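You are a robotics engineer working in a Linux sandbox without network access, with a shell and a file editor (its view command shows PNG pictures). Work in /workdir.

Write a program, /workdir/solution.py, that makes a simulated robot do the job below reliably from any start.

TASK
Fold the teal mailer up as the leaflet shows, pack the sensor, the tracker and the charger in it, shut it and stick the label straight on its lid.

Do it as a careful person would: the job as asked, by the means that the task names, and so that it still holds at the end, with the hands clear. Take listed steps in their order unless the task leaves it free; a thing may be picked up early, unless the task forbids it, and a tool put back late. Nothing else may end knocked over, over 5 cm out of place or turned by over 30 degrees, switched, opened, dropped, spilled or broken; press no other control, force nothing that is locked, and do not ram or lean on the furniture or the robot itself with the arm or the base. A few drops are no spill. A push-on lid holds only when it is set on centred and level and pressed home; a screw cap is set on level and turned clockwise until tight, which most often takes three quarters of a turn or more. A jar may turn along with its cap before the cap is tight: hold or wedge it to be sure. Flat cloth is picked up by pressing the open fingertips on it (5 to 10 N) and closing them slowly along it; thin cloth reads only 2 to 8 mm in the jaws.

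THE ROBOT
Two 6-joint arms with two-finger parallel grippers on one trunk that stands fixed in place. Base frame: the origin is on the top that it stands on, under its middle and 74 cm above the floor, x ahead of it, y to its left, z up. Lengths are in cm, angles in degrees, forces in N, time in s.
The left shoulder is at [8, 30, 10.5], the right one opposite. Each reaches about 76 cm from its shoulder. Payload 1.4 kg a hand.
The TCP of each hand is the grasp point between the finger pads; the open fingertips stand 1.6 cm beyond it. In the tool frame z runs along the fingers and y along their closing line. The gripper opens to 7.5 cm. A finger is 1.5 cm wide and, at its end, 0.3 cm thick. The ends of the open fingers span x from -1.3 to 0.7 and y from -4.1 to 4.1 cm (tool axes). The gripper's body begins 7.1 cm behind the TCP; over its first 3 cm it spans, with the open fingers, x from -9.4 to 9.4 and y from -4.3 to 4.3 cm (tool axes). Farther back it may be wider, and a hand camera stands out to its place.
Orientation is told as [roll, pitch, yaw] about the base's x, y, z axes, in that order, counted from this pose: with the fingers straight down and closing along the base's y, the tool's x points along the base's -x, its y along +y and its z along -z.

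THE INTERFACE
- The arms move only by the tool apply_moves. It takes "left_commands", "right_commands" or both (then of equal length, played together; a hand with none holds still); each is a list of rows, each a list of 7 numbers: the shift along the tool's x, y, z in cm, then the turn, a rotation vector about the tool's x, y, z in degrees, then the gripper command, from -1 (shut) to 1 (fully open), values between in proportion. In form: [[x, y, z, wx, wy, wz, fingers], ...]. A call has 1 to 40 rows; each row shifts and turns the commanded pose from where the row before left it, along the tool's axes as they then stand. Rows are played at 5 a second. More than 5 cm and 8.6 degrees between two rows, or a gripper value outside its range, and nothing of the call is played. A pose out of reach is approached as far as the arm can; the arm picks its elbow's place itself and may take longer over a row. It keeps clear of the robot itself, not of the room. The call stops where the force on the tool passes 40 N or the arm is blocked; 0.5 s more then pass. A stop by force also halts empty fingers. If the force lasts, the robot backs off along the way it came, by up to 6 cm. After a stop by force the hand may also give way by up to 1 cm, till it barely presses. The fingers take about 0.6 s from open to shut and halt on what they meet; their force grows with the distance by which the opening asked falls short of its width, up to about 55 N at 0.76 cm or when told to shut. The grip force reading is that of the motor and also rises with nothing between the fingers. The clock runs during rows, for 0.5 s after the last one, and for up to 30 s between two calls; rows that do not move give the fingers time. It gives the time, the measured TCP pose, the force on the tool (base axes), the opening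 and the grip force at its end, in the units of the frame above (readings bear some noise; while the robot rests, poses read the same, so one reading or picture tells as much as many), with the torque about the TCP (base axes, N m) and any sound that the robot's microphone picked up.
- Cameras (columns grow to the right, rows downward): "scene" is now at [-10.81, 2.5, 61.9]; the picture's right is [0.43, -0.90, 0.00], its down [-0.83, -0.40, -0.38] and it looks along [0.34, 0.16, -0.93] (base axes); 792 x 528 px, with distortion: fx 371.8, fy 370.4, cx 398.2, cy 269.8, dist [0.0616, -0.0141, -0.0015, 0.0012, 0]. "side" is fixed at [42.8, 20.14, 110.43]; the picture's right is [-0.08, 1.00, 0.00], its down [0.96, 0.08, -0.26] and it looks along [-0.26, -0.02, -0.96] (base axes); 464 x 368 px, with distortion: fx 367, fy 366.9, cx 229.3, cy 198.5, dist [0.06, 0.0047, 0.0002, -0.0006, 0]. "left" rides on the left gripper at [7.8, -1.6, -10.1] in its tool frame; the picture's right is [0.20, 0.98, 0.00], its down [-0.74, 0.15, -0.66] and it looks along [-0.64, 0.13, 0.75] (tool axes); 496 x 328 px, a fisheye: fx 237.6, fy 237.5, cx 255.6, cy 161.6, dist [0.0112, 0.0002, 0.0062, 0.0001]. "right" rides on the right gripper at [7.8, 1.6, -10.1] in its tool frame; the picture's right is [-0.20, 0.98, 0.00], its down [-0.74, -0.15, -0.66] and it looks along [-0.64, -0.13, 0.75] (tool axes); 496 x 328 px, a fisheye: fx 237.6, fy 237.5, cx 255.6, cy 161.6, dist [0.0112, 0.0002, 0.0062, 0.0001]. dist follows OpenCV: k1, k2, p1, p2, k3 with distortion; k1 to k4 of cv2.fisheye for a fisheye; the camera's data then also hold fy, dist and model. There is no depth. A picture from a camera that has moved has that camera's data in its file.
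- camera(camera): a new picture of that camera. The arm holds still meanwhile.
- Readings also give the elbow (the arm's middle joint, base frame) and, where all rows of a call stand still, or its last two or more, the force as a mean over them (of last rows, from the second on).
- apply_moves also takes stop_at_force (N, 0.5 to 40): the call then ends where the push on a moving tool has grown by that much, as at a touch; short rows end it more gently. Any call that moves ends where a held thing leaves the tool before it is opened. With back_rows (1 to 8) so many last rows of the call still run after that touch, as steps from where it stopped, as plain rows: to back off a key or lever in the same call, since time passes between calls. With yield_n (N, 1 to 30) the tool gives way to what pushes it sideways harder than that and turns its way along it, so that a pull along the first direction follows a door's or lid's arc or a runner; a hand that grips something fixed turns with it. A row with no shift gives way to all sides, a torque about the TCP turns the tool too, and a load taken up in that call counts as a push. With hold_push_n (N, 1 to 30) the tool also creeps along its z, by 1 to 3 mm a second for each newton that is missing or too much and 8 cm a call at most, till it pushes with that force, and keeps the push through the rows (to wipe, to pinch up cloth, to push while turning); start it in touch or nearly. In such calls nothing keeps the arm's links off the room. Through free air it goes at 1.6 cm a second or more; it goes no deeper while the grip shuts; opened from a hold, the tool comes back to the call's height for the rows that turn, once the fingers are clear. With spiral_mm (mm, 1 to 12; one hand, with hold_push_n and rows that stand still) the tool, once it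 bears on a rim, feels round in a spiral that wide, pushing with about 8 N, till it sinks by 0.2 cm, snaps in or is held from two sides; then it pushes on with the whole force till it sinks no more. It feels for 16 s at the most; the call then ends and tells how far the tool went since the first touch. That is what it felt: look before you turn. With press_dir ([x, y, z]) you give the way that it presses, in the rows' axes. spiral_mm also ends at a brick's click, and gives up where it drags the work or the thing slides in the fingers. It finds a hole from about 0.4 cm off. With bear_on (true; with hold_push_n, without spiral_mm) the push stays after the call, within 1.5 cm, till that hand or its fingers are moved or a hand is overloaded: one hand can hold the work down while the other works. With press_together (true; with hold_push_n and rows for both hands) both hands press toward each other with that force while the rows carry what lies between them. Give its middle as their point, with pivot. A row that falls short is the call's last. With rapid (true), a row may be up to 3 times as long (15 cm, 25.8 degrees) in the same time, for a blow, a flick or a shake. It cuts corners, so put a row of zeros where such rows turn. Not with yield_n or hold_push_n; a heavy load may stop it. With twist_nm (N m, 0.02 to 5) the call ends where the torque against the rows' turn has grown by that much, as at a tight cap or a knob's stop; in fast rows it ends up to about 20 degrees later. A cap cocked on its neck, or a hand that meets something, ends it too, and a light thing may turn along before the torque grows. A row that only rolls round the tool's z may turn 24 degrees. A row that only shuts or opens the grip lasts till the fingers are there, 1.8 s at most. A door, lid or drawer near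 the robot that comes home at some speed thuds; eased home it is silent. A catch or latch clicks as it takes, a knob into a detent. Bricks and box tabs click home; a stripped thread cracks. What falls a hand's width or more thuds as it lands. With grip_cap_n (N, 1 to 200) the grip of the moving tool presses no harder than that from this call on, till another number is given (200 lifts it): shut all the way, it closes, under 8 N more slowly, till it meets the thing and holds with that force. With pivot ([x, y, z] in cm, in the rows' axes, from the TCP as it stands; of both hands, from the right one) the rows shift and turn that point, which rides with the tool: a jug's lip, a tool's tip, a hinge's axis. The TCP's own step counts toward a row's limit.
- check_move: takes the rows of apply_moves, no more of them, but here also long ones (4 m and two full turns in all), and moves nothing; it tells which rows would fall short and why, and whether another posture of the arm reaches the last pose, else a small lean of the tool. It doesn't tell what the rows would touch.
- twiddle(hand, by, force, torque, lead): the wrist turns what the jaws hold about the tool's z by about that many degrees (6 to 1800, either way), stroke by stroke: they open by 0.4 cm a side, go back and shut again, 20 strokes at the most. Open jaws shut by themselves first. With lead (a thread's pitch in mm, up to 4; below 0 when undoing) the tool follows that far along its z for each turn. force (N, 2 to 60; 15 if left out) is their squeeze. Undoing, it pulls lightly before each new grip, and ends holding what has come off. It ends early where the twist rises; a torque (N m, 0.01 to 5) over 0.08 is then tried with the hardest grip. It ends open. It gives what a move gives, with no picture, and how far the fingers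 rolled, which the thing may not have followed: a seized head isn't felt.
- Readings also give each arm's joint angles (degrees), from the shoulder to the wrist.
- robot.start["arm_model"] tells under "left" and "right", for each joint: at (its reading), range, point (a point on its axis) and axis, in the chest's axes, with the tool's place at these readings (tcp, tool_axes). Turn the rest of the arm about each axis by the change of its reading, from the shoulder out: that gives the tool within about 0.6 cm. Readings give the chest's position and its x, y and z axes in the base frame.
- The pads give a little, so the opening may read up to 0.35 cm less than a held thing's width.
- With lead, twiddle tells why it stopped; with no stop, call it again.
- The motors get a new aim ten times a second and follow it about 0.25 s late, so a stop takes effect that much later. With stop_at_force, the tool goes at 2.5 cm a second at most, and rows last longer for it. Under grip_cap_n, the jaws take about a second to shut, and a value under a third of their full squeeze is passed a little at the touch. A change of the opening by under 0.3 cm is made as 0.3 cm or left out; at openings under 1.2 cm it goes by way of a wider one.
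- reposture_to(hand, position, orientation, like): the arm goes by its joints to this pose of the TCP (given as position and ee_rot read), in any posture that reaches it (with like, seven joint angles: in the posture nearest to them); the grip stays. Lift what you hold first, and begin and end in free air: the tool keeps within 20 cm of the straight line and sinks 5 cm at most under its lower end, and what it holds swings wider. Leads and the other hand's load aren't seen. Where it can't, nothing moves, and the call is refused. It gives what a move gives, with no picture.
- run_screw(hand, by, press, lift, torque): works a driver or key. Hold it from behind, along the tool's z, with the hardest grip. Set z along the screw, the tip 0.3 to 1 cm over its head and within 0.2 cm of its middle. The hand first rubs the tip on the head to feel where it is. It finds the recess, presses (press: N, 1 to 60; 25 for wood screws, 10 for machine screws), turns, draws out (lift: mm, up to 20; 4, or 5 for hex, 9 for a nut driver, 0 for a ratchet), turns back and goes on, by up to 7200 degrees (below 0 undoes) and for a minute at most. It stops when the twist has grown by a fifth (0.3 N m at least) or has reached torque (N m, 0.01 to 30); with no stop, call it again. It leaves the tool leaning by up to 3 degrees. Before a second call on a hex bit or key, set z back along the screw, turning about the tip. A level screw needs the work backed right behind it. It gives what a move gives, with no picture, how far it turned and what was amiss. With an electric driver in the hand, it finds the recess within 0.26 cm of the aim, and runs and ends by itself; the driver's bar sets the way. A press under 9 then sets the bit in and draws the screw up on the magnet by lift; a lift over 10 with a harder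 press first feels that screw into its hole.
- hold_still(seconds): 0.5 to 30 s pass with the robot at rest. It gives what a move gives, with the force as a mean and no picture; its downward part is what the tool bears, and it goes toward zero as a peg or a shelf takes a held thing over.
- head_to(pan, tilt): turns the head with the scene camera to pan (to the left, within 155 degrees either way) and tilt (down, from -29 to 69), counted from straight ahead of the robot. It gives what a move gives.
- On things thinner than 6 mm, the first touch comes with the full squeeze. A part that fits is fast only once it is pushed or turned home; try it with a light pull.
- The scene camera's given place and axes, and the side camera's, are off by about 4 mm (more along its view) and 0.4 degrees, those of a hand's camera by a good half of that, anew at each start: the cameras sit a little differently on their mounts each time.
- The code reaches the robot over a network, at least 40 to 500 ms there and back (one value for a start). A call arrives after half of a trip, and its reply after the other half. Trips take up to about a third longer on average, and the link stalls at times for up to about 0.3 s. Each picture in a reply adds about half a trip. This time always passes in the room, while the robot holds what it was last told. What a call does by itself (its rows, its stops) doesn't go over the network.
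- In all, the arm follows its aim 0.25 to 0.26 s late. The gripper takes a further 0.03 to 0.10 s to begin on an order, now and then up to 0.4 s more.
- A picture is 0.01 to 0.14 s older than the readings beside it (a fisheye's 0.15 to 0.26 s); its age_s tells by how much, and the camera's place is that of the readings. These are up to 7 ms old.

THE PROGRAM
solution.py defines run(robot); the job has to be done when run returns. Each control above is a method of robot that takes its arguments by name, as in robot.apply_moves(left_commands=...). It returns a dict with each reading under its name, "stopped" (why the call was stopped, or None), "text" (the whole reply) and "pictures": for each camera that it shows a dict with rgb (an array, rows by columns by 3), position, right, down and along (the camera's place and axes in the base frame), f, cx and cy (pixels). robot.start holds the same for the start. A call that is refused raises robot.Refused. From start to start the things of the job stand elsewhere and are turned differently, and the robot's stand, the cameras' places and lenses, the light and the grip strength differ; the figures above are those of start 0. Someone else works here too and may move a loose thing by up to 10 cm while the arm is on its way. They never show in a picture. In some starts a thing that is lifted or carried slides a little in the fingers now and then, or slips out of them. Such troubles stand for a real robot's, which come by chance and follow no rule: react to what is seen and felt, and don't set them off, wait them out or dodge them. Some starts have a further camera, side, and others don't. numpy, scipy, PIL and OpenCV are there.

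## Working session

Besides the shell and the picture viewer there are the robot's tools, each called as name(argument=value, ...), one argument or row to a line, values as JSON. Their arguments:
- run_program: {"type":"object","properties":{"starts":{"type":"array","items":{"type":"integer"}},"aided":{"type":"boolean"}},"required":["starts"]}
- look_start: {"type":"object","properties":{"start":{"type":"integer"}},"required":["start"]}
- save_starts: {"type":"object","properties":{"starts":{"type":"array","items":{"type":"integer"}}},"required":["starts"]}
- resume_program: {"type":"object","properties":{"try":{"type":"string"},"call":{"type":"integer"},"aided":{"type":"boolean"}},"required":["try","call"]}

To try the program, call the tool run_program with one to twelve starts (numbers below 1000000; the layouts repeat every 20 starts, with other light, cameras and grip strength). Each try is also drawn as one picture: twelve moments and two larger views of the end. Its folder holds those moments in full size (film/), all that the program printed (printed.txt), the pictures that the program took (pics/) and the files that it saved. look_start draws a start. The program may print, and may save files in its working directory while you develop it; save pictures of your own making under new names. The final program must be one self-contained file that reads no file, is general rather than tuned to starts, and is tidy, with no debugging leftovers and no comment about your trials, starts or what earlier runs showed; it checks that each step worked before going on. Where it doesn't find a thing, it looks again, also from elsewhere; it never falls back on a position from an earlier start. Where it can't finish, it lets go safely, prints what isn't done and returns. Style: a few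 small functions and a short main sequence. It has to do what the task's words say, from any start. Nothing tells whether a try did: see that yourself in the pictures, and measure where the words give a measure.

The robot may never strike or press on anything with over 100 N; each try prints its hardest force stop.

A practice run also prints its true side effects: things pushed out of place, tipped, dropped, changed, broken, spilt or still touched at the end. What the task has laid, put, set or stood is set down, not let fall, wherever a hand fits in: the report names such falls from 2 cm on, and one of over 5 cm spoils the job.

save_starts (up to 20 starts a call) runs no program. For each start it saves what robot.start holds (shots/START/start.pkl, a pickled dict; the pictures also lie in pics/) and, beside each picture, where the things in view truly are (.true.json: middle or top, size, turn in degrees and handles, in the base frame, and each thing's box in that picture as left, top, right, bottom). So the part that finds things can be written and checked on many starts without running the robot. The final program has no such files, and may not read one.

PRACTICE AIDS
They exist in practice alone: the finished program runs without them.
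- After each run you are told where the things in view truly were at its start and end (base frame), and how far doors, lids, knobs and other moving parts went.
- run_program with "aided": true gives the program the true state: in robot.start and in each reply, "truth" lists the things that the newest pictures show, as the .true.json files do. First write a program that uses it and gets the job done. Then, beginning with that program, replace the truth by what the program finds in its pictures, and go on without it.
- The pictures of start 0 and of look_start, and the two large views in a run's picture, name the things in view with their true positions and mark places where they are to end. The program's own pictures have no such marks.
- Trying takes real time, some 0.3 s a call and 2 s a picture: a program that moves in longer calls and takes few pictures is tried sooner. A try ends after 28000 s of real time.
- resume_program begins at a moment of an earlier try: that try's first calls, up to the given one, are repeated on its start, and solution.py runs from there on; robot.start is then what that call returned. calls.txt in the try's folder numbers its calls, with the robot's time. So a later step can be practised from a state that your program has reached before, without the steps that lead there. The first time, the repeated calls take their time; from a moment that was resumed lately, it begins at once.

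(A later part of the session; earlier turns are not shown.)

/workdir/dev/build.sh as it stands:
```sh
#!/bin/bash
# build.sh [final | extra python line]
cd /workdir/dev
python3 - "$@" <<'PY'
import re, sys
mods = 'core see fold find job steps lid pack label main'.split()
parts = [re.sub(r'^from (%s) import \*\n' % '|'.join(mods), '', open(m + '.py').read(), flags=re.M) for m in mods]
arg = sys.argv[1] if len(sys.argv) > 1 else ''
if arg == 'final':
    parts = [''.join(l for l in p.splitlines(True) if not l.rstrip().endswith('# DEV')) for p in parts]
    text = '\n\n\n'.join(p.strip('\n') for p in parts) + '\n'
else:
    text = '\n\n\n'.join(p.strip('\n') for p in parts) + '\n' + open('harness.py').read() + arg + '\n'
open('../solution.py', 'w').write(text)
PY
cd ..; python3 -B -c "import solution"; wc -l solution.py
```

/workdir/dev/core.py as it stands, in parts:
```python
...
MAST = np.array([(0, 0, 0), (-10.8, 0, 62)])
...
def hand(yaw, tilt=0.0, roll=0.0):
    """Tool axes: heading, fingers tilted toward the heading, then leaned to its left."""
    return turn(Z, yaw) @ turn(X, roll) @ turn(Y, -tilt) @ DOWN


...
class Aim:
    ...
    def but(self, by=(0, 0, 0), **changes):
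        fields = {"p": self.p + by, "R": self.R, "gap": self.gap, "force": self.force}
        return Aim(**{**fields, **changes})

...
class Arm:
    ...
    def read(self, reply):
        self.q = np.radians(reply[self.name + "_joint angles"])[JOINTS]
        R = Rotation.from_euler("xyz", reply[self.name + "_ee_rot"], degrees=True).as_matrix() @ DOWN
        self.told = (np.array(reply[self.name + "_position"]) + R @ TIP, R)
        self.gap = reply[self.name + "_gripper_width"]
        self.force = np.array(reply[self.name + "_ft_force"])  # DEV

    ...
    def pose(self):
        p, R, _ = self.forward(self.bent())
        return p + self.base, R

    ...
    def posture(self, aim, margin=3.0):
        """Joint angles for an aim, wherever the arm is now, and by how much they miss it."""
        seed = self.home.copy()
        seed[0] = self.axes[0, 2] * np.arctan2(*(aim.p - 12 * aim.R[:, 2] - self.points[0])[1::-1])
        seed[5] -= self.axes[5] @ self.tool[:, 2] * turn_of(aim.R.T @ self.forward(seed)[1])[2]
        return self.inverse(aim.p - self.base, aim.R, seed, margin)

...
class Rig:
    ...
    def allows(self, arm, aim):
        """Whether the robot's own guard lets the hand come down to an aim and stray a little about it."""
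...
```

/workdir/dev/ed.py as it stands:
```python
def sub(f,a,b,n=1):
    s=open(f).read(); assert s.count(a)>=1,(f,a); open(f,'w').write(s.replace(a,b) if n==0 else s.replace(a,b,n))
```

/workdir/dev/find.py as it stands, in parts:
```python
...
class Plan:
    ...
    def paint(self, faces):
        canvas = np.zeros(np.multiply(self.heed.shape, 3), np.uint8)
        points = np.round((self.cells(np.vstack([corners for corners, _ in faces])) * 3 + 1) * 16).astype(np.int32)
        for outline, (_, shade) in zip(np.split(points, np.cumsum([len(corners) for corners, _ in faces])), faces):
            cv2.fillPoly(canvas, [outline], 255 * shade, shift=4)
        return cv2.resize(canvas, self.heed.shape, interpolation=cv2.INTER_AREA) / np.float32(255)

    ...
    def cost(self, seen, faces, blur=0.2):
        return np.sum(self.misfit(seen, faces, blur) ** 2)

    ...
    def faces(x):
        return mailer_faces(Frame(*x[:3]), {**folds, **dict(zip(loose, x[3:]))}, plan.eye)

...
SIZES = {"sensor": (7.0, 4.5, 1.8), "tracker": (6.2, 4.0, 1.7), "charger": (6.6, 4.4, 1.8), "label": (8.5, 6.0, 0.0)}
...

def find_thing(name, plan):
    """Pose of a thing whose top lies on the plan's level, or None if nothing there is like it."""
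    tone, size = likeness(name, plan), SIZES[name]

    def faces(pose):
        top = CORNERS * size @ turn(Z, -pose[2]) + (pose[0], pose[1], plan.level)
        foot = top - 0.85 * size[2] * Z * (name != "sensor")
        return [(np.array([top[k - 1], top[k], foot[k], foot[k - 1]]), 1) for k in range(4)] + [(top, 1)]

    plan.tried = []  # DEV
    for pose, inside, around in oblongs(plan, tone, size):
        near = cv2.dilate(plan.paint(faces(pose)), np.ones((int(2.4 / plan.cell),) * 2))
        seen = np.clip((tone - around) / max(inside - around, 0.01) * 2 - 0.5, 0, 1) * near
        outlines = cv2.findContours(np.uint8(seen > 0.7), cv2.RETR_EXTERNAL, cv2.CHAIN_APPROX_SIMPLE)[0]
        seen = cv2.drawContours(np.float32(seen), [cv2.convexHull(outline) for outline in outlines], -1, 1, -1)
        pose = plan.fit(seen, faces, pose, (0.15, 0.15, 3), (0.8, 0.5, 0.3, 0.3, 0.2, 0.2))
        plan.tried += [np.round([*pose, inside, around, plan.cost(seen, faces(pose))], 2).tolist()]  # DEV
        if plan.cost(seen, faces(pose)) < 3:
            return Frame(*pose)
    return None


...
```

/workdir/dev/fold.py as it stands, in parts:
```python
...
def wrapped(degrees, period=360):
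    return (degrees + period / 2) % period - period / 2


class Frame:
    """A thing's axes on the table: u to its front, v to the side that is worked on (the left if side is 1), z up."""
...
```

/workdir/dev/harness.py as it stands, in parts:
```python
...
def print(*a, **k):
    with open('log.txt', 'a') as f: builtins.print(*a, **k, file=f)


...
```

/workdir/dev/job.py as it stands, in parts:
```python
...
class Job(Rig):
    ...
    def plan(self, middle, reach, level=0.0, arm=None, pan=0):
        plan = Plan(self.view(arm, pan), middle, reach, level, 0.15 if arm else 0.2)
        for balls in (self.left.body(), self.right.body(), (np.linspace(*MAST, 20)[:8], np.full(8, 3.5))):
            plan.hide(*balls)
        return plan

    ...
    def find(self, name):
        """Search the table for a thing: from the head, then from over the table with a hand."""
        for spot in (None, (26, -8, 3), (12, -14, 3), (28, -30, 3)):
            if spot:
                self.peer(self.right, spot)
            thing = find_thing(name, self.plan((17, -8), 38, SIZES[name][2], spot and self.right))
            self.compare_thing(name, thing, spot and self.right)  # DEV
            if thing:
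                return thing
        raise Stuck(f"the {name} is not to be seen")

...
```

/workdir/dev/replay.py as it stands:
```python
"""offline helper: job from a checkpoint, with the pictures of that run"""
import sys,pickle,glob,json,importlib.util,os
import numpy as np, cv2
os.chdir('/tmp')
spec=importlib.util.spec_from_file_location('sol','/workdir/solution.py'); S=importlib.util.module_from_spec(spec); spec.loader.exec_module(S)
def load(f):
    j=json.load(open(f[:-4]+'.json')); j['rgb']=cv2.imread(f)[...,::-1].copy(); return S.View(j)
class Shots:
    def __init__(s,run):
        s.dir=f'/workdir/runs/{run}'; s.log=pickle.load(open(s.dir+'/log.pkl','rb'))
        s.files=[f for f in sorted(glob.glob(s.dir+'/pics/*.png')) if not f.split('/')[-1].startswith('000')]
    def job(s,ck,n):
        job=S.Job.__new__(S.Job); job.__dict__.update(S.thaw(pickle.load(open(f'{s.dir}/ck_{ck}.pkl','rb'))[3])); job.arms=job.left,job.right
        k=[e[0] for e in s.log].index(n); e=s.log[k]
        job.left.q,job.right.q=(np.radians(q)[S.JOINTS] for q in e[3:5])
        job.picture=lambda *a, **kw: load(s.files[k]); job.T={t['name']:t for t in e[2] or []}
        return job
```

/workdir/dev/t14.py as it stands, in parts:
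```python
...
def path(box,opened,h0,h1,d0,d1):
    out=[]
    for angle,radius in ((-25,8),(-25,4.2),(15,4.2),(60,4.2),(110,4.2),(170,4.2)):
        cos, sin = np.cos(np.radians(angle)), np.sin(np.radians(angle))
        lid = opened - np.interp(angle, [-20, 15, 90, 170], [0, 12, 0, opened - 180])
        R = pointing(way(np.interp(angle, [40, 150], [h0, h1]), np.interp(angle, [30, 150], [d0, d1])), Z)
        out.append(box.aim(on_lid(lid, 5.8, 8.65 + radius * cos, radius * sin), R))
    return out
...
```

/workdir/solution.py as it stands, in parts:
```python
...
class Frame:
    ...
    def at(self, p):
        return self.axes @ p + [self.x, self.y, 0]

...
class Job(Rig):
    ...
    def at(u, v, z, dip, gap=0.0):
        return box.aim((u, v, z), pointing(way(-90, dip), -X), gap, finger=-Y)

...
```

View /tmp/v.png

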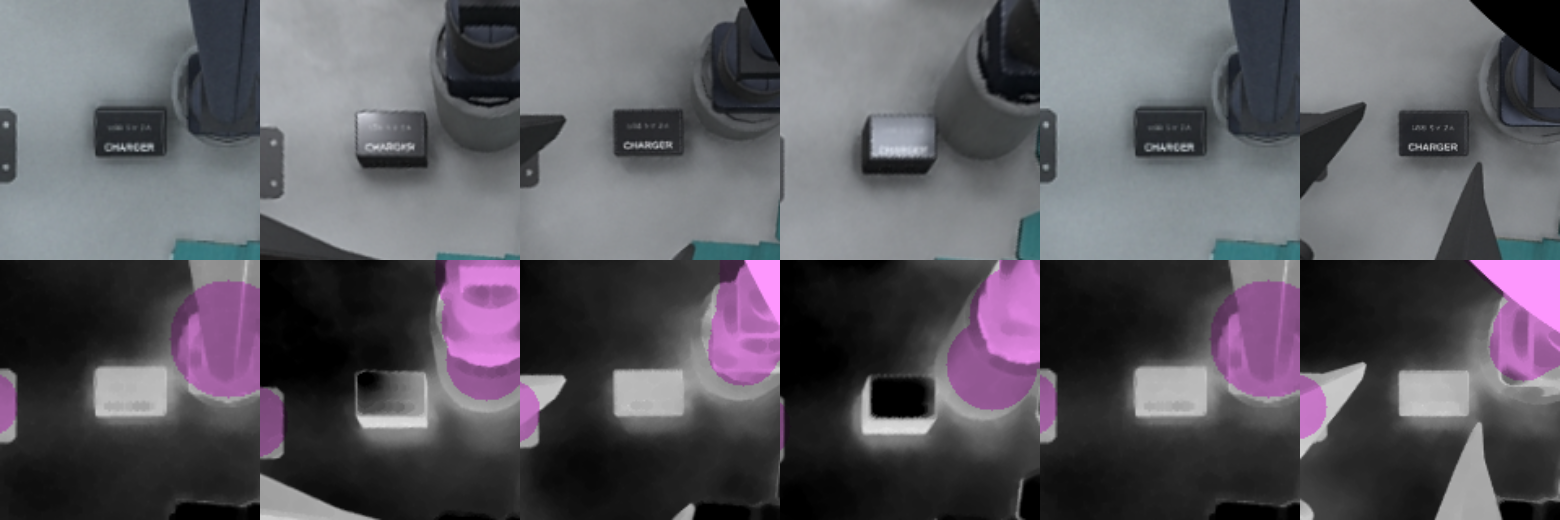

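```bash
cd /workdir/dev; grep -n "^MAST\|^SIZES" *.py; cat > bench_things.py <<'E'
"""builds plans for all thing finds of the aided runs -> /tmp/plans/*.pkl"""
import sys,re; sys.path.insert(0,'/workdir/dev')
from replay import *
os.makedirs('/tmp/plans',exist_ok=True)
cases=[]
for d in sorted(glob.glob('/workdir/runs/0[45][0-9]_start*')):
    run=d.split('/')[-1]
    if run[:3] not in ('046','049','050','053','057','058') or not os.path.exists(d+'/ck_1_0.pkl'): continue
    L=open(d+'/log.txt').read().split('\n'); first=True
    sh=Shots(run)
    if len(sh.files)!=len(sh.log): print('skip',run,len(sh.files),len(sh.log)); continue
    for l in L:
        m=re.match(r'  F (\d+) (sensor|tracker|charger) (scene|right) (None)?',l)
        if not m: continue
        n=int(m[1]); e=[e for e in sh.log if e[0]==n][0]; T={t['name']:t for t in e[2] or []}
        t=T.get(m[2])
        cases.append((run,n,m[2],m[3],t and (t['centre'],t['yaw'],t.get('tilt')),bool(m[4])))
pickle.dump(cases,open('/tmp/cases.pkl','wb')); print(len(cases))
import collections
print(collections.Counter((c[2],c[3],c[5],c[4] and c[4][0][2]>1.05) for c in cases))
for c in cases:
    if c[5] and c[4] and c[4][0][2]<1.05: print(c)
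E
python3 bench_things.py
```

```text
core.py:26:MAST = np.array([(0, 0, 0), (-10.8, 0, 62)])
find.py:125:SIZES = {"sensor": (7.0, 4.5, 1.8), "tracker": (6.2, 4.0, 1.7), "charger": (6.6, 4.4, 1.8), "label": (8.5, 6.0, 0.0)}
skip 046_start3 98 97
skip 049_start22 99 97
1561
Counter({('charger', 'scene', False, False): 350, ('tracker', 'scene', False, False): 241, ('sensor', 'scene', False, False): 222, ('charger', 'right', False, False): 191, ('tracker', 'right', False, False): 153, ('sensor', 'right', False, False): 140, ('charger', 'scene', True, True): 62, ('tracker', 'scene', False, True): 53, ('sensor', 'scene', True, True): 49, ('charger', 'right', True, False): 48, ('sensor', 'scene', False, True): 14, ('tracker', 'right', True, False): 12, ('charger', 'scene', True, False): 9, ('tracker', 'scene', True, True): 8, ('tracker', 'scene', True, False): 4, ('sensor', 'right', True, False): 3, ('sensor', 'right', False, True): 2})
('046_start12', 450, 'sensor', 'right', ([20.3, -32.0, 0.9], -65.0, 0), True)
('046_start12', 498, 'charger', 'right', ([29.5, -28.0, 0.9], -3.0, 0), True)
('046_start15', 430, 'charger', 'right', ([30.7, -28.3, 0.9], -2.0, 0), True)
('046_start6', 430, 'charger', 'right', ([29.7, -27.8, 0.9], 0.0, 0), True)
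('046_start8', 408, 'charger', 'right', ([29.5, -27.9, 0.9], 0.0, 0), True)
('049_start1', 415, 'charger', 'right', ([30.3, -28.0, 0.9], -1.0, 0), True)
('049_start17', 409, 'charger', 'right', ([29.8, -28.5, 0.9], 0.0, 0), True)
('049_start19', 429, 'charger', 'right', ([30.1, -27.8, 0.9], -3.0, 0), True)
('049_start24', 62, 'charger', 'scene', ([2.5, -18.0, 0.9], 93.0, 0), True)
('049_start24', 64, 'charger', 'right', ([2.5, -18.0, 0.9], 93.0, 0), True)
('049_start24', 82, 'charger', 'right', ([17.2, -13.0, 0.9], 92.0, 0), True)
('049_start3', 389, 'charger', 'right', ([30.2, -28.1, 0.9], -1.0, 0), True)
('049_start9', 22, 'sensor', 'right', ([27.3, -13.9, 0.9], 128.0, 0), True)
('050_start27', 65, 'charger', 'scene', ([-5.8, -18.5, 0.9], 134.0, 0), True)
('050_start27', 67, 'charger', 'right', ([-5.8, -18.5, 0.9], 134.0, 0), True)
('050_start27', 69, 'charger', 'right', ([-5.8, -18.5, 0.9], 134.0, 0), True)
('050_start27', 72, 'charger', 'scene', ([-5.8, -18.5, 0.9], 134.0, 0), True)
('050_start27', 74, 'charger', 'right', ([-5.8, -18.5, 0.9], 134.0, 0), True)
('050_start27', 76, 'charger', 'right', ([-5.8, -18.5, 0.9], 134.0, 0), True)
('050_start27', 78, 'charger', 'right', ([-5.8, -18.5, 0.9], 134.0, 0), True)
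('050_start27', 81, 'charger', 'scene', ([-5.8, -18.5, 0.9], 134.0, 0), True)
('050_start27', 83, 'charger', 'right', ([-5.8, -18.5, 0.9], 134.0, 0), True)
('050_start27', 85, 'charger', 'right', ([-5.8, -18.5, 0.9], 134.0, 0), True)
('050_start27', 87, 'charger', 'right', ([-5.8, -18.5, 0.9], 134.0, 0), True)
('050_start27', 90, 'charger', 'scene', ([-5.8, -18.5, 0.9], 134.0, 0), True)
('050_start27', 92, 'charger', 'right', ([-5.8, -18.5, 0.9], 134.0, 0), True)
('050_start27', 94, 'charger', 'right', ([-5.8, -18.5, 0.9], 134.0, 0), True)
('050_start27', 96, 'charger', 'right', ([-5.8, -18.5, 0.9], 134.0, 0), True)
('050_start27', 99, 'charger', 'scene', ([-5.8, -18.5, 0.9], 134.0, 0), True)
('050_start27', 101, 'charger', 'right', ([-5.8, -18.5, 0.9], 134.0, 0), True)
('050_start27', 103, 'charger', 'right', ([-5.8, -18.5, 0.9], 134.0, 0), True)
('050_start27', 105, 'charger', 'right', ([-5.8, -18.5, 0.9], 134.0, 0), True)
('050_start27', 108, 'charger', 'scene', ([-5.8, -18.5, 0.9], 134.0, 0), True)
('050_start27', 110, 'charger', 'right', ([-5.8, -18.5, 0.9], 134.0, 0), True)
('050_start27', 112, 'charger', 'right', ([-5.8, -18.5, 0.9], 134.0, 0), True)
('050_start27', 114, 'charger', 'right', ([-5.8, -18.5, 0.9], 134.0, 0), True)
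('050_start27', 117, 'charger', 'scene', ([-5.8, -18.5, 0.9], 134.0, 0), True)
('050_start27', 119, 'charger', 'right', ([-5.8, -18.5, 0.9], 134.0, 0), True)
('050_start50', 399, 'charger', 'right', ([29.9, -28.1, 0.9], 0.0, 0), True)
('050_start52', 428, 'sensor', 'right', ([20.6, -32.1, 0.9], -66.0, 0), True)
('053_start64', 85, 'charger', 'right', ([-4.7, -11.1, 0.9], 103.0, 0), True)
('053_start64', 124, 'charger', 'right', ([-4.7, -11.1, 0.9], 103.0, 0), True)
('053_start64', 161, 'charger', 'right', ([-4.7, -11.1, 0.9], 103.0, 0), True)
('053_start64', 200, 'charger', 'right', ([-4.7, -11.1, 0.9], 103.0, 0), True)
('053_start64', 239, 'charger', 'right', ([-4.7, -11.1, 0.9], 103.0, 0), True)
('053_start64', 278, 'charger', 'right', ([-4.7, -11.1, 0.9], 103.0, 0), True)
('053_start69', 415, 'charger', 'right', ([29.9, -28.0, 0.9], 0.0, 0), True)
('053_start69', 447, 'tracker', 'scene', ([125.2, -47.2, -72.0], 166.0, 90), True)
('053_start69', 449, 'tracker', 'right', ([125.2, -47.2, -72.0], 166.0, 90), True)
('053_start69', 451, 'tracker', 'right', ([125.2, -47.2, -72.0], 166.0, 90), True)
('053_start69', 453, 'tracker', 'right', ([125.2, -47.2, -72.0], 166.0, 90), True)
('053_start69', 456, 'tracker', 'scene', ([125.2, -47.2, -72.0], 166.0, 90), True)
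('053_start69', 458, 'tracker', 'right', ([125.2, -47.2, -72.0], 166.0, 90), True)
('053_start69', 460, 'tracker', 'right', ([125.2, -47.2, -72.0], 166.0, 90), True)
('053_start69', 462, 'tracker', 'right', ([125.2, -47.2, -72.0], 166.0, 90), True)
('053_start69', 465, 'tracker', 'scene', ([125.2, -47.2, -72.0], 166.0, 90), True)
('053_start69', 467, 'tracker', 'right', ([125.2, -47.2, -72.0], 166.0, 90), True)
('053_start69', 469, 'tracker', 'right', ([125.2, -47.2, -72.0], 166.0, 90), True)
('053_start69', 471, 'tracker', 'right', ([125.2, -47.2, -72.0], 166.0, 90), True)
('053_start69', 474, 'tracker', 'scene', ([125.2, -47.2, -72.0], 166.0, 90), True)
('053_start69', 476, 'tracker', 'right', ([125.2, -47.2, -72.0], 166.0, 90), True)
('053_start69', 478, 'tracker', 'right', ([125.2, -47.2, -72.0], 166.0, 90), True)
('053_start69', 480, 'tracker', 'right', ([125.2, -47.2, -72.0], 166.0, 90), True)
('053_start75', 390, 'charger', 'right', ([30.2, -28.8, 0.9], 0.0, 0), True)
('053_start76', 400, 'charger', 'right', ([29.5, -28.1, 0.9], 2.0, 0), True)
('057_start107', 70, 'charger', 'right', ([16.4, -11.6, 0.9], 130.0, 0), True)
('057_start92', 464, 'charger', 'right', ([28.9, -28.0, 0.9], -1.0, 0), True)
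('057_start96', 66, 'charger', 'right', ([22.3, -11.4, 0.9], 128.0, 0), True)
('058_start104', 53, 'charger', 'scene', ([4.4, -9.0, 0.9], 90.0, 0), True)
('058_start104', 55, 'charger', 'right', ([4.4, -9.0, 0.9], 90.0, 0), True)
('058_start104', 57, 'charger', 'right', ([4.4, -9.0, 0.9], 90.0, 0), True)
('058_start104', 59, 'charger', 'right', ([4.4, -9.0, 0.9], 90.0, 0), True)
('058_start104', 74, 'charger', 'right', ([4.4, -9.0, 0.9], 90.0, 0), True)
('058_start104', 85, 'charger', 'right', ([20.3, -10.8, 0.9], 89.0, 0), True)
('058_start110', 419, 'charger', 'right', ([29.8, -28.6, 0.9], 1.0, 0), True)
('058_start111', 421, 'charger', 'right', ([29.7, -28.1, 0.9], 2.0, 0), True)
```

```bash
cd /workdir/dev; cat > bench_things2.py <<'E'
import sys,re,inspect; sys.path.insert(0,'/workdir/dev')
from replay import *
from functools import lru_cache
from multiprocessing import Pool
cases=pickle.load(open('/tmp/cases.pkl','rb')); rng=np.random.default_rng(0)
def keep(c):
    run,n,name,cam,t,none=c
    if run=='050_start27' and n>80 or run=='053_start69' and n>452: return False
    if t is None: return True
    if t[0][2]>1.05: return rng.random()<0.35
    return (name=='charger' and t[0][0]<9) or none or rng.random()<0.06
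cases=[c for c in cases if keep(c)]
shots=lru_cache(None)(Shots)
def one(c):
    run,n,name,cam,t,none=c
    job=shots(run).job('1_0',n); arm=None if cam=='scene' else job.right
    for a in job.arms: a.gap=7.5 if arm is a else 3
    near=arm and t and np.linalg.norm(job.right.pose()[0][:2]-t[0][:2])<4
    plan=job.plan(t[0][:2],16,S.SIZES[name][2],arm) if near else job.plan((17,-8),38,S.SIZES[name][2],arm)
    f=S.find_thing(name,plan)
    return f and (f.x,f.y,f.yaw),plan.tried
if __name__=='__main__':
    with Pool(2) as p: R=p.map(one,cases,8)
    pickle.dump((cases,R),open(f'/tmp/bt_{sys.argv[1]}.pkl','wb'))
    E={}
    for c,(f,tried) in zip(cases,R):
        t=c[4]; on=t and 0<t[0][2]<1.05
        if f and t and np.hypot(f[0]-t[0][0],f[1]-t[0][1])>2 or (f and not t): print('FALSE',c,np.round(f,1),tried[-1])
        elif f and on: E.setdefault((c[2],c[3],t[0][0]<9),[]).append([f[0]-t[0][0],f[1]-t[0][1],S.wrapped(f[2]-t[1],180),tried[-1][-1]])
        elif on and (c[3]=='scene' or t[0][0]<9): print('miss',c[:4],t[0][:2],[x[-1] for x in tried])
    for k,e in sorted(E.items()): e=np.array(e); print(k,len(e),'rms',np.sqrt((e**2).mean(0)),'max',np.abs(e).max(0))
    wrong=sorted(x[-1] for c,(f,tried) in zip(cases,R) for x in tried if not c[4] or np.hypot(x[0]-c[4][0][0],x[1]-c[4][0][1])>3)
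    print(len(cases),'lowest wrong costs',wrong[:10])
E
time OMP_NUM_THREADS=1 python3 bench_things2.py base
```

```text
miss ('049_start24', 56, 'charger', 'right') [4.4, -9.0] [3.78]
miss ('049_start24', 64, 'charger', 'right') [2.5, -18.0] []
miss ('049_start24', 69, 'charger', 'right') [2.5, -18.0] [3.57]
miss ('050_start22', 81, 'charger', 'right') [-4.0, -9.1] [5.0]
miss ('050_start27', 67, 'charger', 'right') [-5.8, -18.5] [4.15]
miss ('050_start27', 74, 'charger', 'right') [-5.8, -18.5] [5.73]
miss ('053_start64', 85, 'charger', 'right') [-4.7, -11.1] [9.82, 15.74]
miss ('053_start64', 124, 'charger', 'right') [-4.7, -11.1] [9.45, 15.7]
miss ('053_start64', 161, 'charger', 'right') [-4.7, -11.1] [9.57, 15.23]
miss ('053_start64', 200, 'charger', 'right') [-4.7, -11.1] [9.04, 15.53]
miss ('053_start64', 239, 'charger', 'right') [-4.7, -11.1] [8.81, 16.12]
miss ('053_start64', 278, 'charger', 'right') [-4.7, -11.1] [9.01, 15.83]
miss ('058_start104', 53, 'charger', 'scene') [4.4, -9.0] [3.78, 18.46]
miss ('058_start104', 55, 'charger', 'right') [4.4, -9.0] [7.43]
miss ('058_start104', 57, 'charger', 'right') [4.4, -9.0] [3.23]
miss ('058_start104', 59, 'charger', 'right') [4.4, -9.0] [6.69, 15.12, 9.7]
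miss ('058_start104', 74, 'charger', 'right') [4.4, -9.0] [4.04]
('charger', 'right', False) 13 rms [0.88 0.34 2.79 1.54] max [1.39 0.77 5.94 2.95]
('charger', 'right', True) 70 rms [0.32 0.31 2.92 0.98] max [ 1.17  0.66 16.65  2.98]
('charger', 'scene', False) 13 rms [0.26 0.27 1.04 0.29] max [0.52 0.49 2.54 0.47]
('charger', 'scene', True) 80 rms [0.15 0.31 1.3  0.86] max [0.45 0.89 6.56 2.73]
('sensor', 'right', False) 12 rms [0.31 0.36 1.02 0.72] max [0.69 0.89 1.66 1.12]
('sensor', 'scene', False) 12 rms [0.27 0.15 0.71 0.15] max [0.67 0.26 1.46 0.21]
('tracker', 'right', False) 9 rms [0.24 0.34 0.8  0.72] max [0.53 0.71 1.58 1.15]
('tracker', 'scene', False) 11 rms [0.18 0.29 1.47 0.94] max [0.45 0.49 3.32 2.07]
317 lowest wrong costs [4.83, 5.0, 5.14, 5.17, 5.26, 5.43, 5.44, 5.49, 5.49, 5.73]
real	3m42.057s
user	7m17.276s
sys	0m1.677s
```

```bash
cd /workdir/dev; cp find.py old/find058.py; cp job.py old/job058.py; cat > /tmp/e.py <<'E'
from ed import sub
sub('find.py','''        near = cv2.dilate(plan.paint(faces(pose)), np.ones((int(2.4 / plan.cell),) * 2))
        seen = np.clip((tone - around) / max(inside - around, 0.01) * 2 - 0.5, 0, 1) * near
        outlines = cv2.findContours(np.uint8(seen > 0.7), cv2.RETR_EXTERNAL, cv2.CHAIN_APPROX_SIMPLE)[0]
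''','''        near = cv2.dilate(plan.paint(faces(pose)), np.ones((int(2.4 / plan.cell),) * 2))
        seen = np.clip((tone - around) / max(inside - around, 0.01) * 2 - 0.5, 0, 1) * near
        outlines = cv2.findContours(np.uint8(seen * plan.heed > 0.7), cv2.RETR_EXTERNAL, cv2.CHAIN_APPROX_SIMPLE)[0]
''')
sub('job.py','''(np.linspace(*MAST, 20)[:8], np.full(8, 3.5))):''','''(np.linspace(*MAST, 20)[:8], np.r_[5.2, np.full(7, 3.5)])):''')
E
PYTHONPATH=. python3 /tmp/e.py; ./build.sh; time OMP_NUM_THREADS=1 python3 bench_things2.py A
```

```text
1838 solution.py
miss ('049_start24', 64, 'charger', 'right') [2.5, -18.0] []
miss ('049_start24', 69, 'charger', 'right') [2.5, -18.0] [3.57]
miss ('050_start27', 67, 'charger', 'right') [-5.8, -18.5] [4.15]
miss ('050_start27', 74, 'charger', 'right') [-5.8, -18.5] [5.73]
miss ('053_start64', 85, 'charger', 'right') [-4.7, -11.1] [9.82, 15.74]
miss ('053_start64', 124, 'charger', 'right') [-4.7, -11.1] [9.45, 15.7]
miss ('053_start64', 161, 'charger', 'right') [-4.7, -11.1] [9.57, 15.23]
miss ('053_start64', 200, 'charger', 'right') [-4.7, -11.1] [9.04, 15.53]
miss ('053_start64', 239, 'charger', 'right') [-4.7, -11.1] [8.81, 16.12]
miss ('053_start64', 278, 'charger', 'right') [-4.7, -11.1] [9.01, 15.83]
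miss ('058_start104', 55, 'charger', 'right') [4.4, -9.0] [3.35]
miss ('058_start104', 59, 'charger', 'right') [4.4, -9.0] [6.69, 15.12, 9.7]
('charger', 'right', False) 13 rms [0.84 0.31 2.3  1.53] max [1.25 0.68 5.94 2.95]
('charger', 'right', True) 74 rms [0.31 0.33 2.95 1.09] max [ 1.17  0.84 16.65  2.98]
('charger', 'scene', False) 13 rms [0.26 0.27 1.04 0.29] max [0.52 0.49 2.54 0.47]
('charger', 'scene', True) 81 rms [0.15 0.3  1.35 0.89] max [0.45 0.89 6.56 2.95]
('sensor', 'right', False) 12 rms [0.31 0.36 1.02 0.72] max [0.69 0.89 1.66 1.12]
('sensor', 'scene', False) 12 rms [0.27 0.15 0.72 0.15] max [0.66 0.26 1.49 0.21]
('tracker', 'right', False) 9 rms [0.24 0.34 0.8  0.72] max [0.53 0.71 1.58 1.15]
('tracker', 'scene', False) 11 rms [0.18 0.29 1.47 0.94] max [0.45 0.49 3.32 2.07]
317 lowest wrong costs [4.83, 5.0, 5.14, 5.17, 5.26, 5.43, 5.44, 5.49, 5.49, 5.73]
real	3m41.441s
user	7m16.881s
sys	0m2.048s
```

```bash
cd /workdir/dev; cat > /tmp/e.py <<'E'
from ed import sub
sub('find.py','def find_thing(name, plan):','def find_thing(name, plan, misfit=3):')
sub('find.py','''        if plan.cost(seen, faces(pose)) < 3:
            return Frame(*pose)''','''        if plan.cost(seen, faces(pose)) < misfit:
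            return Frame(*pose)''')
sub('job.py','''SIZES[name][2], spot and self.right))''','''SIZES[name][2], spot and self.right), 4)''')
E
PYTHONPATH=. python3 /tmp/e.py; ./build.sh; python3 - <<'E'
import pickle,numpy as np
cases,R=pickle.load(open('/tmp/bt_A.pkl','rb'))
for c,(f,tried) in zip(cases,R):
    for x in tried:
        if 2.5<x[-1]<5.2: print(c[:4],c[4] and c[4][0],x)
E
cd ..; grep -n -B12 -A8 'held up' runs/058_start100/log.txt | cut -c1-170
```

```text
1838 solution.py
('046_start12', 498, 'charger', 'right') [29.5, -28.0, 0.9] [28.04, -28.84, 88.3, -0.39, -0.7, 4.9]
('046_start15', 430, 'charger', 'right') [30.7, -28.3, 0.9] [29.45, -28.16, -0.53, -0.38, -0.79, 2.95]
('046_start6', 430, 'charger', 'right') [29.7, -27.8, 0.9] [28.97, -29.06, 87.01, -0.44, -0.94, 4.36]
('046_start8', 408, 'charger', 'right') [29.5, -27.9, 0.9] [28.63, -28.84, 89.19, -0.44, -0.94, 5.01]
('049_start24', 56, 'charger', 'right') [4.4, -9.0, 0.9] [4.28, -8.46, 93.59, -0.32, -0.83, 2.92]
('049_start24', 62, 'charger', 'scene') [2.5, -18.0, 0.9] [2.69, -18.28, 86.44, -0.45, -0.88, 2.63]
('049_start24', 69, 'charger', 'right') [2.5, -18.0, 0.9] [2.88, -18.31, 92.52, -0.31, -0.76, 3.57]
('049_start24', 403, 'sensor', 'scene') [29.4, -2.3, 1.2] [29.62, -3.02, 129.86, 0.88, 0.26, 4.85]
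('049_start27', 72, 'charger', 'right') [16.1, -11.5, 0.9] [16.25, -10.93, 123.1, -0.3, -0.93, 4.06]
('049_start9', 22, 'sensor', 'right') [27.3, -13.9, 0.9] [26.86, -13.69, 133.01, 1.14, 0.95, 3.46]
('050_start27', 67, 'charger', 'right') [-5.8, -18.5, 0.9] [-3.93, -17.59, 106.89, -0.66, -1.02, 4.15]
('050_start50', 399, 'charger', 'right') [29.9, -28.1, 0.9] [28.74, -28.87, 85.82, -0.44, -0.86, 4.98]
('050_start50', 438, 'tracker', 'scene') [24.8, -5.5, 1.2] [25.18, -5.81, 132.49, 0.73, -0.12, 2.78]
('050_start52', 472, 'sensor', 'scene') [28.7, -2.2, 1.2] [28.31, -36.0, 181.27, 0.75, 0.44, 5.0]
('053_start61', 428, 'sensor', 'scene') [29.7, -2.3, 1.2] [30.1, -2.89, 134.54, 0.85, 0.26, 4.67]
('053_start71', 488, 'tracker', 'scene') [24.9, -5.7, 1.2] [25.37, -6.01, 133.77, 0.62, -0.14, 2.67]
('053_start75', 390, 'charger', 'right') [30.2, -28.8, 0.9] [29.46, -29.38, 5.5, -0.37, -0.88, 5.06]
('053_start76', 400, 'charger', 'right') [29.5, -28.1, 0.9] [29.0, -29.03, 88.66, -0.44, -0.93, 5.17]
('057_start107', 70, 'charger', 'right') [16.4, -11.6, 0.9] [16.49, -11.16, 122.58, -0.3, -0.87, 3.85]
('057_start91', 67, 'charger', 'right') [1.3, -14.4, 0.9] [1.94, -14.63, 86.72, -0.34, -0.88, 2.98]
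('057_start92', 459, 'sensor', 'scene') [29.4, -2.0, 1.2] [28.32, -36.17, 177.13, 0.83, 0.46, 5.17]
('057_start92', 464, 'charger', 'right') [28.9, -28.0, 0.9] [27.86, -29.05, 86.81, -0.43, -0.89, 4.98]
('057_start96', 66, 'charger', 'right') [22.3, -11.4, 0.9] [22.5, -11.57, 123.24, -0.35, -0.91, 2.78]
('057_start97', 461, 'charger', 'scene') [21.5, -8.8, 1.2] [23.89, -11.32, 128.7, -0.37, -0.7, 4.83]
('058_start104', 53, 'charger', 'scene') [4.4, -9.0, 0.9] [4.54, -8.65, 93.38, -0.3, -0.82, 2.95]
('058_start104', 55, 'charger', 'right') [4.4, -9.0, 0.9] [5.86, -7.69, 135.8, -0.53, -0.77, 3.35]
('058_start104', 62, 'charger', 'scene') [4.4, -9.0, 0.9] [4.56, -8.76, 92.77, -0.3, -0.81, 2.73]
('058_start104', 74, 'charger', 'right') [4.4, -9.0, 0.9] [4.61, -8.4, 90.71, -0.3, -0.8, 2.66]
('058_start104', 413, 'sensor', 'scene') [30.4, -1.9, 1.2] [30.83, -2.56, 130.6, 0.82, 0.25, 3.28]
('058_start105', 417, 'sensor', 'scene') [29.7, -2.1, 1.2] [30.03, -2.8, 127.24, 0.87, 0.24, 2.66]
('058_start106', 411, 'sensor', 'scene') [30.1, -2.2, 1.2] [30.18, -2.73, 131.27, 0.83, 0.25, 3.98]
('058_start109', 427, 'sensor', 'scene') [29.9, -2.4, 1.2] [27.9, -36.24, 4.91, 0.76, 0.45, 5.14]
('058_start110', 419, 'charger', 'right') [29.8, -28.6, 0.9] [28.97, -29.57, 16.98, -0.42, -0.84, 4.94]
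7-    30 50.7 down r aim [ 21.2 -32.    0.5] err [-0.3 -0.1  0.1] [-0.  1.  0.] F [-2.  1. 10.] w 4.42
8-  l 33 58.2 [1.5] [22.4 16.7 10. ] err [-0.2 -0.1 -0. ]
9-  F 34 sensor scene [ 20.9 -32.1  98.9] err [-0.  -0.1  0.9] z 0.9 tilt 0 
10-== 1.1 the sensor lies in the way call 35 t 61.6 cpu 10
11-  F 36 tracker scene [ 16.4 -14.9  62.6] err [ 0.  -0.2 -1.4] z 0.9 tilt 0 
12-  F 39 tracker right [ 16.3 -15.   64.2] err [-0.1 -0.3  0.2] z 0.9 tilt 0 
13-    42 73.7 tracker r aim [ 16.3 -15.    0.5] err [-0.2 -0.1 -0.2] [-0.  0.  1.] F [1. 0. 3.] w 0.0
14-Starting this step again: the tracker is not in the fingers.
15-  l 46 81.8 [1.5] [22.4 16.7 10. ] err [-0.2 -0.1  0. ]
16-  AGAIN 2 the tracker lies in the way
17-  F 47 tracker scene [ 11.3 -23.5  58. ] err [-0.1 -0.2 -2. ] z 0.9 tilt 0 
18-     ! 58 92.5 stopped: stopped in row 24 (right hand): the arm was blocked (arm near the robot's body); the comma right hand out of reach, a: row 23 (row 23: the arm 
19:Starting this step again: the arm was held up (stopped in row 24 (right hand): the arm was blocked (arm near the robot's body); the commanded pose is now the measured 
20-     ? IK right 3.6 [ 30. -30. 121.  86.  84.  17.]
21-     ? IK right 2.1 [-8.  0. 98. 72. 89. -8.]
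22-  l 61 98.6 [1.5] [22.4 16.7 10. ] err [-0.2 -0.1 -0. ]
23-  AGAIN 3 the tracker lies in the way
24-  F 62 tracker scene [ 11.3 -23.5  58. ] err [-0.1 -0.2 -2. ] z 0.9 tilt 0 
25-     ! 73 108.8 right hand out of reach, a: row 22 (row 22: the arm would meet the robot's body; short by 0.5 cm and 1.0 degrees)
26-     ! 75 110.5 right hand out of reach, a: row 1 (row 1: the arm would meet the robot's body; short by 1.9 cm and 4.0 degrees)
27-     ! 77 112.2 right hand out of reach, a: row 1 (row 1: the arm would meet the robot's body; short by 1.7 cm and 4.0 degrees)
```

```bash
cd /workdir/dev; cat > /tmp/e.py <<'E'
from ed import sub
sub('job.py','''SIZES[name][2], spot and self.right), 4)''','''SIZES[name][2], spot and self.right), 3 if spot else 4)''')
E
PYTHONPATH=. python3 /tmp/e.py; ./build.sh; cd ..; sed -n '22,75p' runs/058_start100/log.txt | cut -c1-150 | awk '!/out of reach/ || NR%6==0'; sed -n '44,80p' runs/058_start100/calls.txt | awk '{printf "%s:%s ",$1,$4}'
```

```text
1838 solution.py
  l 61 98.6 [1.5] [22.4 16.7 10. ] err [-0.2 -0.1 -0. ]
  AGAIN 3 the tracker lies in the way
  F 62 tracker scene [ 11.3 -23.5  58. ] err [-0.1 -0.2 -2. ] z 0.9 tilt 0 
     ! 77 112.2 right hand out of reach, a: row 1 (row 1: the arm would meet the robot's body; short by 1.7 cm and 4.0 degrees)
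  F 79 tracker right [ 11.1 -23.5  59.3] err [-0.3 -0.2 -0.7] z 0.9 tilt 0 
     ! 88 122.4 right hand out of reach, a: row 1 (row 1: the arm would meet the robot's body; short by 2.9 cm and 1.0 degrees)
    94 130.6  r aim [ 21.8 -13.    1.7] err [ 0.9  0.8 -0.2] [ 2. -2. -0.] F [-4. -6.  5.] w 0.0
  l 97 135.7 [1.5] [22.4 16.7 10. ] err [-0.2 -0.1  0. ]
  F 98 tracker scene [ 21.6 -13.2  62.2] err [-0.  -0.1  2.2] z 0.9 tilt 0 
  AGAIN 4 the tracker lies in the way
  F 99 tracker scene [ 21.6 -13.2  60.6] err [-0.  -0.1  0.6] z 0.9 tilt 0 
  F 102 tracker right [ 21.5 -13.2  61.2] err [-0.1 -0.1  1.2] z 0.9 tilt 0 
    104 149.3 tracker r aim [ 21.5 -13.2   0.5] err [-0.1 -0.1 -0.1] [-0.  1.  0.] F [ 0. -0.  3.] w 3.9
    109 158.8 down r aim [ 29.7 -35.    0.5] err [-0.2  0.1 -0.2] [0. 0. 0.] F [0. 1. 6.] w 3.88
  l 112 163.7 [1.5] [22.4 16.7 10. ] err [-0.2 -0.1  0. ]
  F 113 tracker scene [ 30.1 -35.2  -0.1] err [ 0.2 -0.3 -0.1] z 0.9 tilt 0 
== 1.2 the tracker lies in the way call 114 t 167.2 cpu 26
  F 115 charger scene [  8.  -13.5  76.3] err [-0.1 -0.1  0.3] z 0.9 tilt 0 
  F 118 charger right [  8.1 -13.8  77. ] err [-0.  -0.4  1. ] z 0.9 tilt 0 
    122 183.7  r aim [ 23.  -12.3   1.8] err [ 0.8  0.1 -0.1] [ 1. -2. -0.] F [-6. -3.  6.] w 0.0
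  l 125 189.6 [1.5] [22.4 16.7 10. ] err [-0.2 -0.1  0. ]
  F 126 charger scene [ 23.7 -11.6  76.4] err [-0.1 -0.1  0.4] z 0.9 tilt 0 
  AGAIN 2 the charger lies in the way
  F 127 charger scene [ 23.6 -11.6  76.6] err [-0.2 -0.1  0.6] z 0.9 tilt 0 
  F 130 charger right [ 23.5 -11.6  83.7] err [-0.3 -0.1  7.7] z 0.9 tilt 0 
    133 204.8 charger r aim [ 23.5 -11.6   0.5] err [-0.2 -0.1 -0.2] [0. 0. 0.] F [1. 1. 5.] w 4.44
    139 215.5 down r aim [ 29.7 -28.    0.5] err [-0.5 -0.2 -0.3] [-0.  1. -0.] F [0. 1. 4.] w 4.42
  l 142 221.2 [1.5] [22.4 16.6  9.9] err [-0.2 -0.2 -0.1]
  F 143 charger scene [ 29.7 -28.2 175. ] err [-0.1  0.   0. ] z 0.9 tilt 0 
== 1.3 the charger lies in the way call 144 t 224.8 cpu 36
  l 146 229.8 [0.8] [22.5 16.7  9.9] err [-0.1 -0.1 -0.1]
    147 234.8  r aim [29.7 13.   0.3] err [-0.2 -0.3  0.1] [ 0.  0. -0.] F [-7. -6.  5.] w 4.54
  l 150 240.8 [1.7] [26.4 16.   9.6] err [-0.2 -0.1  0.6]
  AGAIN 2 the blank would not slide to the table's edge
  l 153 247.7 [1.3] [26.4 16.   9.5] err [-0.2 -0.1  0.5]
    154 251.4  r aim [26.8 12.5  0.3] err [-0.7 -0.   0.1] [-0.  1.  1.] F [-5.  2. 11.] w 4.48
  l 157 257.4 [1.8] [27.3 15.7  9.9] err [-0.2 -0.1 -0.1]
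  l 160 264.2 [1.2] [27.3 15.7  9.9] err [-0.2 -0.1 -0.1]
    163 270.2 l aim [ 8.7  2.8 -0.4] is [ 9.3  2.8 -0.6] rot 1 F [9. 3. 1.] w 4.04
    164 271.8 l aim [6.7 2.8 5.1] is [7.  2.7 4.7] rot 1 F [ 8.  2. -3.] w 4.04
    arc 50/4.1 62/3.9 90/3.8 111/3.8 132/5.0 136/4.9 143/4.9 149/4.9
    173 290.9 l aim [0.1 2.8 4.4] is [-0.5  3.2  3.7] rot 2 F [ 7.  0. 10.] w 3.98
     ? IK left 0.4 [ -2.  18.  95.  87.  39. -70.]
  L 177 301.9 [1.5] [27.3 15.8  9.9] err [-0.2 -0.1 -0.1] front 94/92 fe+ -32/-31 fe- -33/-31
== 2.1 the front wall does not stand call 178 t 303.5 cpu 41
grip right 0 [ 0.    0.5  -0.87] 7 7
44:apply_moves 45:apply_moves 46:camera 47:camera 48:check_move 49:check_move 50:check_move 51:check_move 52:check_move 53:check_move 54:check_move 55:check_move 56:check_move 57:check_move 58:apply_moves 59:apply_moves 60:apply_moves 61:camera 62:camera 63:check_move 64:check_move 65:check_move 66:check_move 67:check_move 68:check_move 69:check_move 70:check_move 71:check_move 72:check_move 73:apply_moves 74:reposture_to 75:apply_moves 76:reposture_to 77:apply_moves 78:reposture_to 79:camera 80:apply_moves 
```

```bash
cd /workdir/dev; cat build.sh; sed -n 1,30p main.py; sed -n 14,75p core.py; cat > exp.py <<'E'
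def experiment(job):
    arm = job.right; out = []
    for xy in [(11.3, -23.5), (7, -21), (15, -26), (2, -22), (-4, -20), (14, -32)]:
        thing = Frame(*xy, 0); shift = np.array([23, -12, 0]) - thing.at((0, 0, 0)); shift *= min(1, 15 / np.linalg.norm(shift))
        cand = []
        for heading in range(0, 360, 15):
            for tilt in (-15, 15, -25, 25, -35, 35, -45, 45):
                aim = thing.aim((0, 0, 1.8), hand(heading, tilt))
                rooms = [arm.room(aim.but(by=by)) for by in (0, 7 * Z, shift / 2, shift)]
                if min(rooms) > -1: cand.append((min(rooms), heading, tilt, aim))
        cand.sort(key=lambda c: -c[0])
        for room, heading, tilt, aim in cand[:36]:
            ok = job.allows(arm, aim)
            out.append((xy, heading, tilt, room, ok, arm.posture(aim)[0]))
        print(xy, len(cand), ' '.join(f"{h}/{t}:{r:.1f}{'+' if ok else '-'}" for p, h, t, r, ok, q in out if p == xy))
    pickle.dump(out, open('exp.pkl', 'wb'))
    raise Enough
STEPS = [STEPS[0], (experiment, '')]
E
./build.sh "$(cat exp.py)"; tail -5 ../solution.py
```

```text
#!/bin/bash
# build.sh [final | extra python line]
cd /workdir/dev
python3 - "$@" <<'PY'
import re, sys
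mods = 'core see fold find job steps lid pack label main'.split()
parts = [re.sub(r'^from (%s) import \*\n' % '|'.join(mods), '', open(m + '.py').read(), flags=re.M) for m in mods]
arg = sys.argv[1] if len(sys.argv) > 1 else ''
if arg == 'final':
    parts = [''.join(l for l in p.splitlines(True) if not l.rstrip().endswith('# DEV')) for p in parts]
    text = '\n\n\n'.join(p.strip('\n') for p in parts) + '\n'
else:
    text = '\n\n\n'.join(p.strip('\n') for p in parts) + '\n' + open('harness.py').read() + arg + '\n'
open('../solution.py', 'w').write(text)
PY
cd ..; python3 -B -c "import solution"; wc -l solution.py
from label import *

STEPS = [(survey, "finding the mailer"), (clear_table, "making room"), (raise_walls, "raising the front and back walls"),
         (fold_ears, "turning the ears in"), (roll_sides, "locking the side walls"), (fold_flaps, "creasing the lid's flaps"),
         (pack, "packing the sensor, the tracker and the charger"), (shut, "shutting the lid"), (stick_label, "sticking the label on")]


def run(robot):
    job = Job(robot)
    for done, (step, _) in enumerate(STEPS):
        try:
            step(job)
        except (Stuck, robot.Refused) as why:
            print(f"Stopped: {why}. Not done: {'; '.join(what for _, what in STEPS[done:])}.")
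            with suppress(Stuck, robot.Refused):
                job.let_go()
                job.aside()
            return
    print("The mailer is folded, packed, shut and labelled.")
JOINTS = [0, 1, 3, 4, 5, 6]
STIFFNESS = np.array([80.0, 80.0, 80.0, 10.0, 10.0, 10.0])
FRICTION = np.radians([0.35, 0.85, 0.95, 0.8, 0.9, 0.8])
SAG = np.radians([0, 0.003, 0.008, 0.04, 0.075, 0.02])
OPEN = 7.5
HULL = np.array([(x, y * s, z) for s in (-1, 1) for x, y, z in
                 [(9.4, 2.9, -11.3), (9.4, 2.9, -14.1), (-9.4, 4.3, -7.2), (0.8, 4.3, -7.2), (-7.7, 3.3, -19.0)]])
BALLS = np.array([(8.0, 1.7, -12.8, 1.9), (3.4, 1.0, -11.7, 1.7), (-4.3, 0, -12.0, 3.0), (-4.3, 0, -16.3, 3.1),
                  (-6.5, 0, -20.4, 3.8)] + [(x, y, -8.2, 1.7) for x in (-8.5, -4.3, 0.0) for y in (-4.6, 0, 4.6)])
FINGER = np.array([(0, 0, -0.8, 0.9), (-0.7, 0, -2.6, 1.4), (-2.0, 0, -4.5, 2.3)])
LINKS = np.maximum(0, 1 - np.abs(np.r_[4, np.linspace(3, 1, 15), 0][:, None] - np.arange(6)))
UPPER_ARM = 8
MAST = np.array([(0, 0, 0), (-10.8, 0, 62)])


class Stuck(Exception):
    """A step could not be done."""


def unit(v):
    v = np.asarray(v, float)
    return v / np.linalg.norm(v)


def spin(w):
    return cv2.Rodrigues(np.asarray(w, float))[0]


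def turn(axis, degrees):
    return spin(unit(axis) * np.radians(degrees))


def turn_of(R):
    return cv2.Rodrigues(R)[0].ravel()


def off_segment(points, a, b):
    share = np.clip(np.sum((points - a) * (b - a), -1) / np.sum((b - a) ** 2, -1), 0, 1)
    return np.linalg.norm(points - a - share[..., None] * (b - a), axis=-1)


def off_leaflet(points):
    """Distance from the part of the table behind the mast, where the leaflet stands."""
    return np.hypot(np.maximum(0, points[..., 0] + 11), np.maximum(0, -8 - points[..., 1]))


def hand(yaw, tilt=0.0, roll=0.0):
    """Tool axes: heading, fingers tilted toward the heading, then leaned to its left."""
    return turn(Z, yaw) @ turn(X, roll) @ turn(Y, -tilt) @ DOWN


def pointing(along, camera):
    """Tool axes with the fingers along one direction and the camera's side toward another."""
    z = unit(along)
    y = unit(np.cross(z, camera))
    return np.c_[np.cross(y, z), y, z]


class Aim:
    """Where the fingertips should be, with the opening and the force they should exert."""

    def __init__(self, p, R, gap=0.0, force=(0, 0, 0)):
1855 solution.py
            out.append((xy, heading, tilt, room, ok, arm.posture(aim)[0]))
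        print(xy, len(cand), ' '.join(f"{h}/{t}:{r:.1f}{'+' if ok else '-'}" for p, h, t, r, ok, q in out if p == xy))
    pickle.dump(out, open('exp.pkl', 'wb'))
    raise Enough
STEPS = [STEPS[0], (experiment, '')]
```

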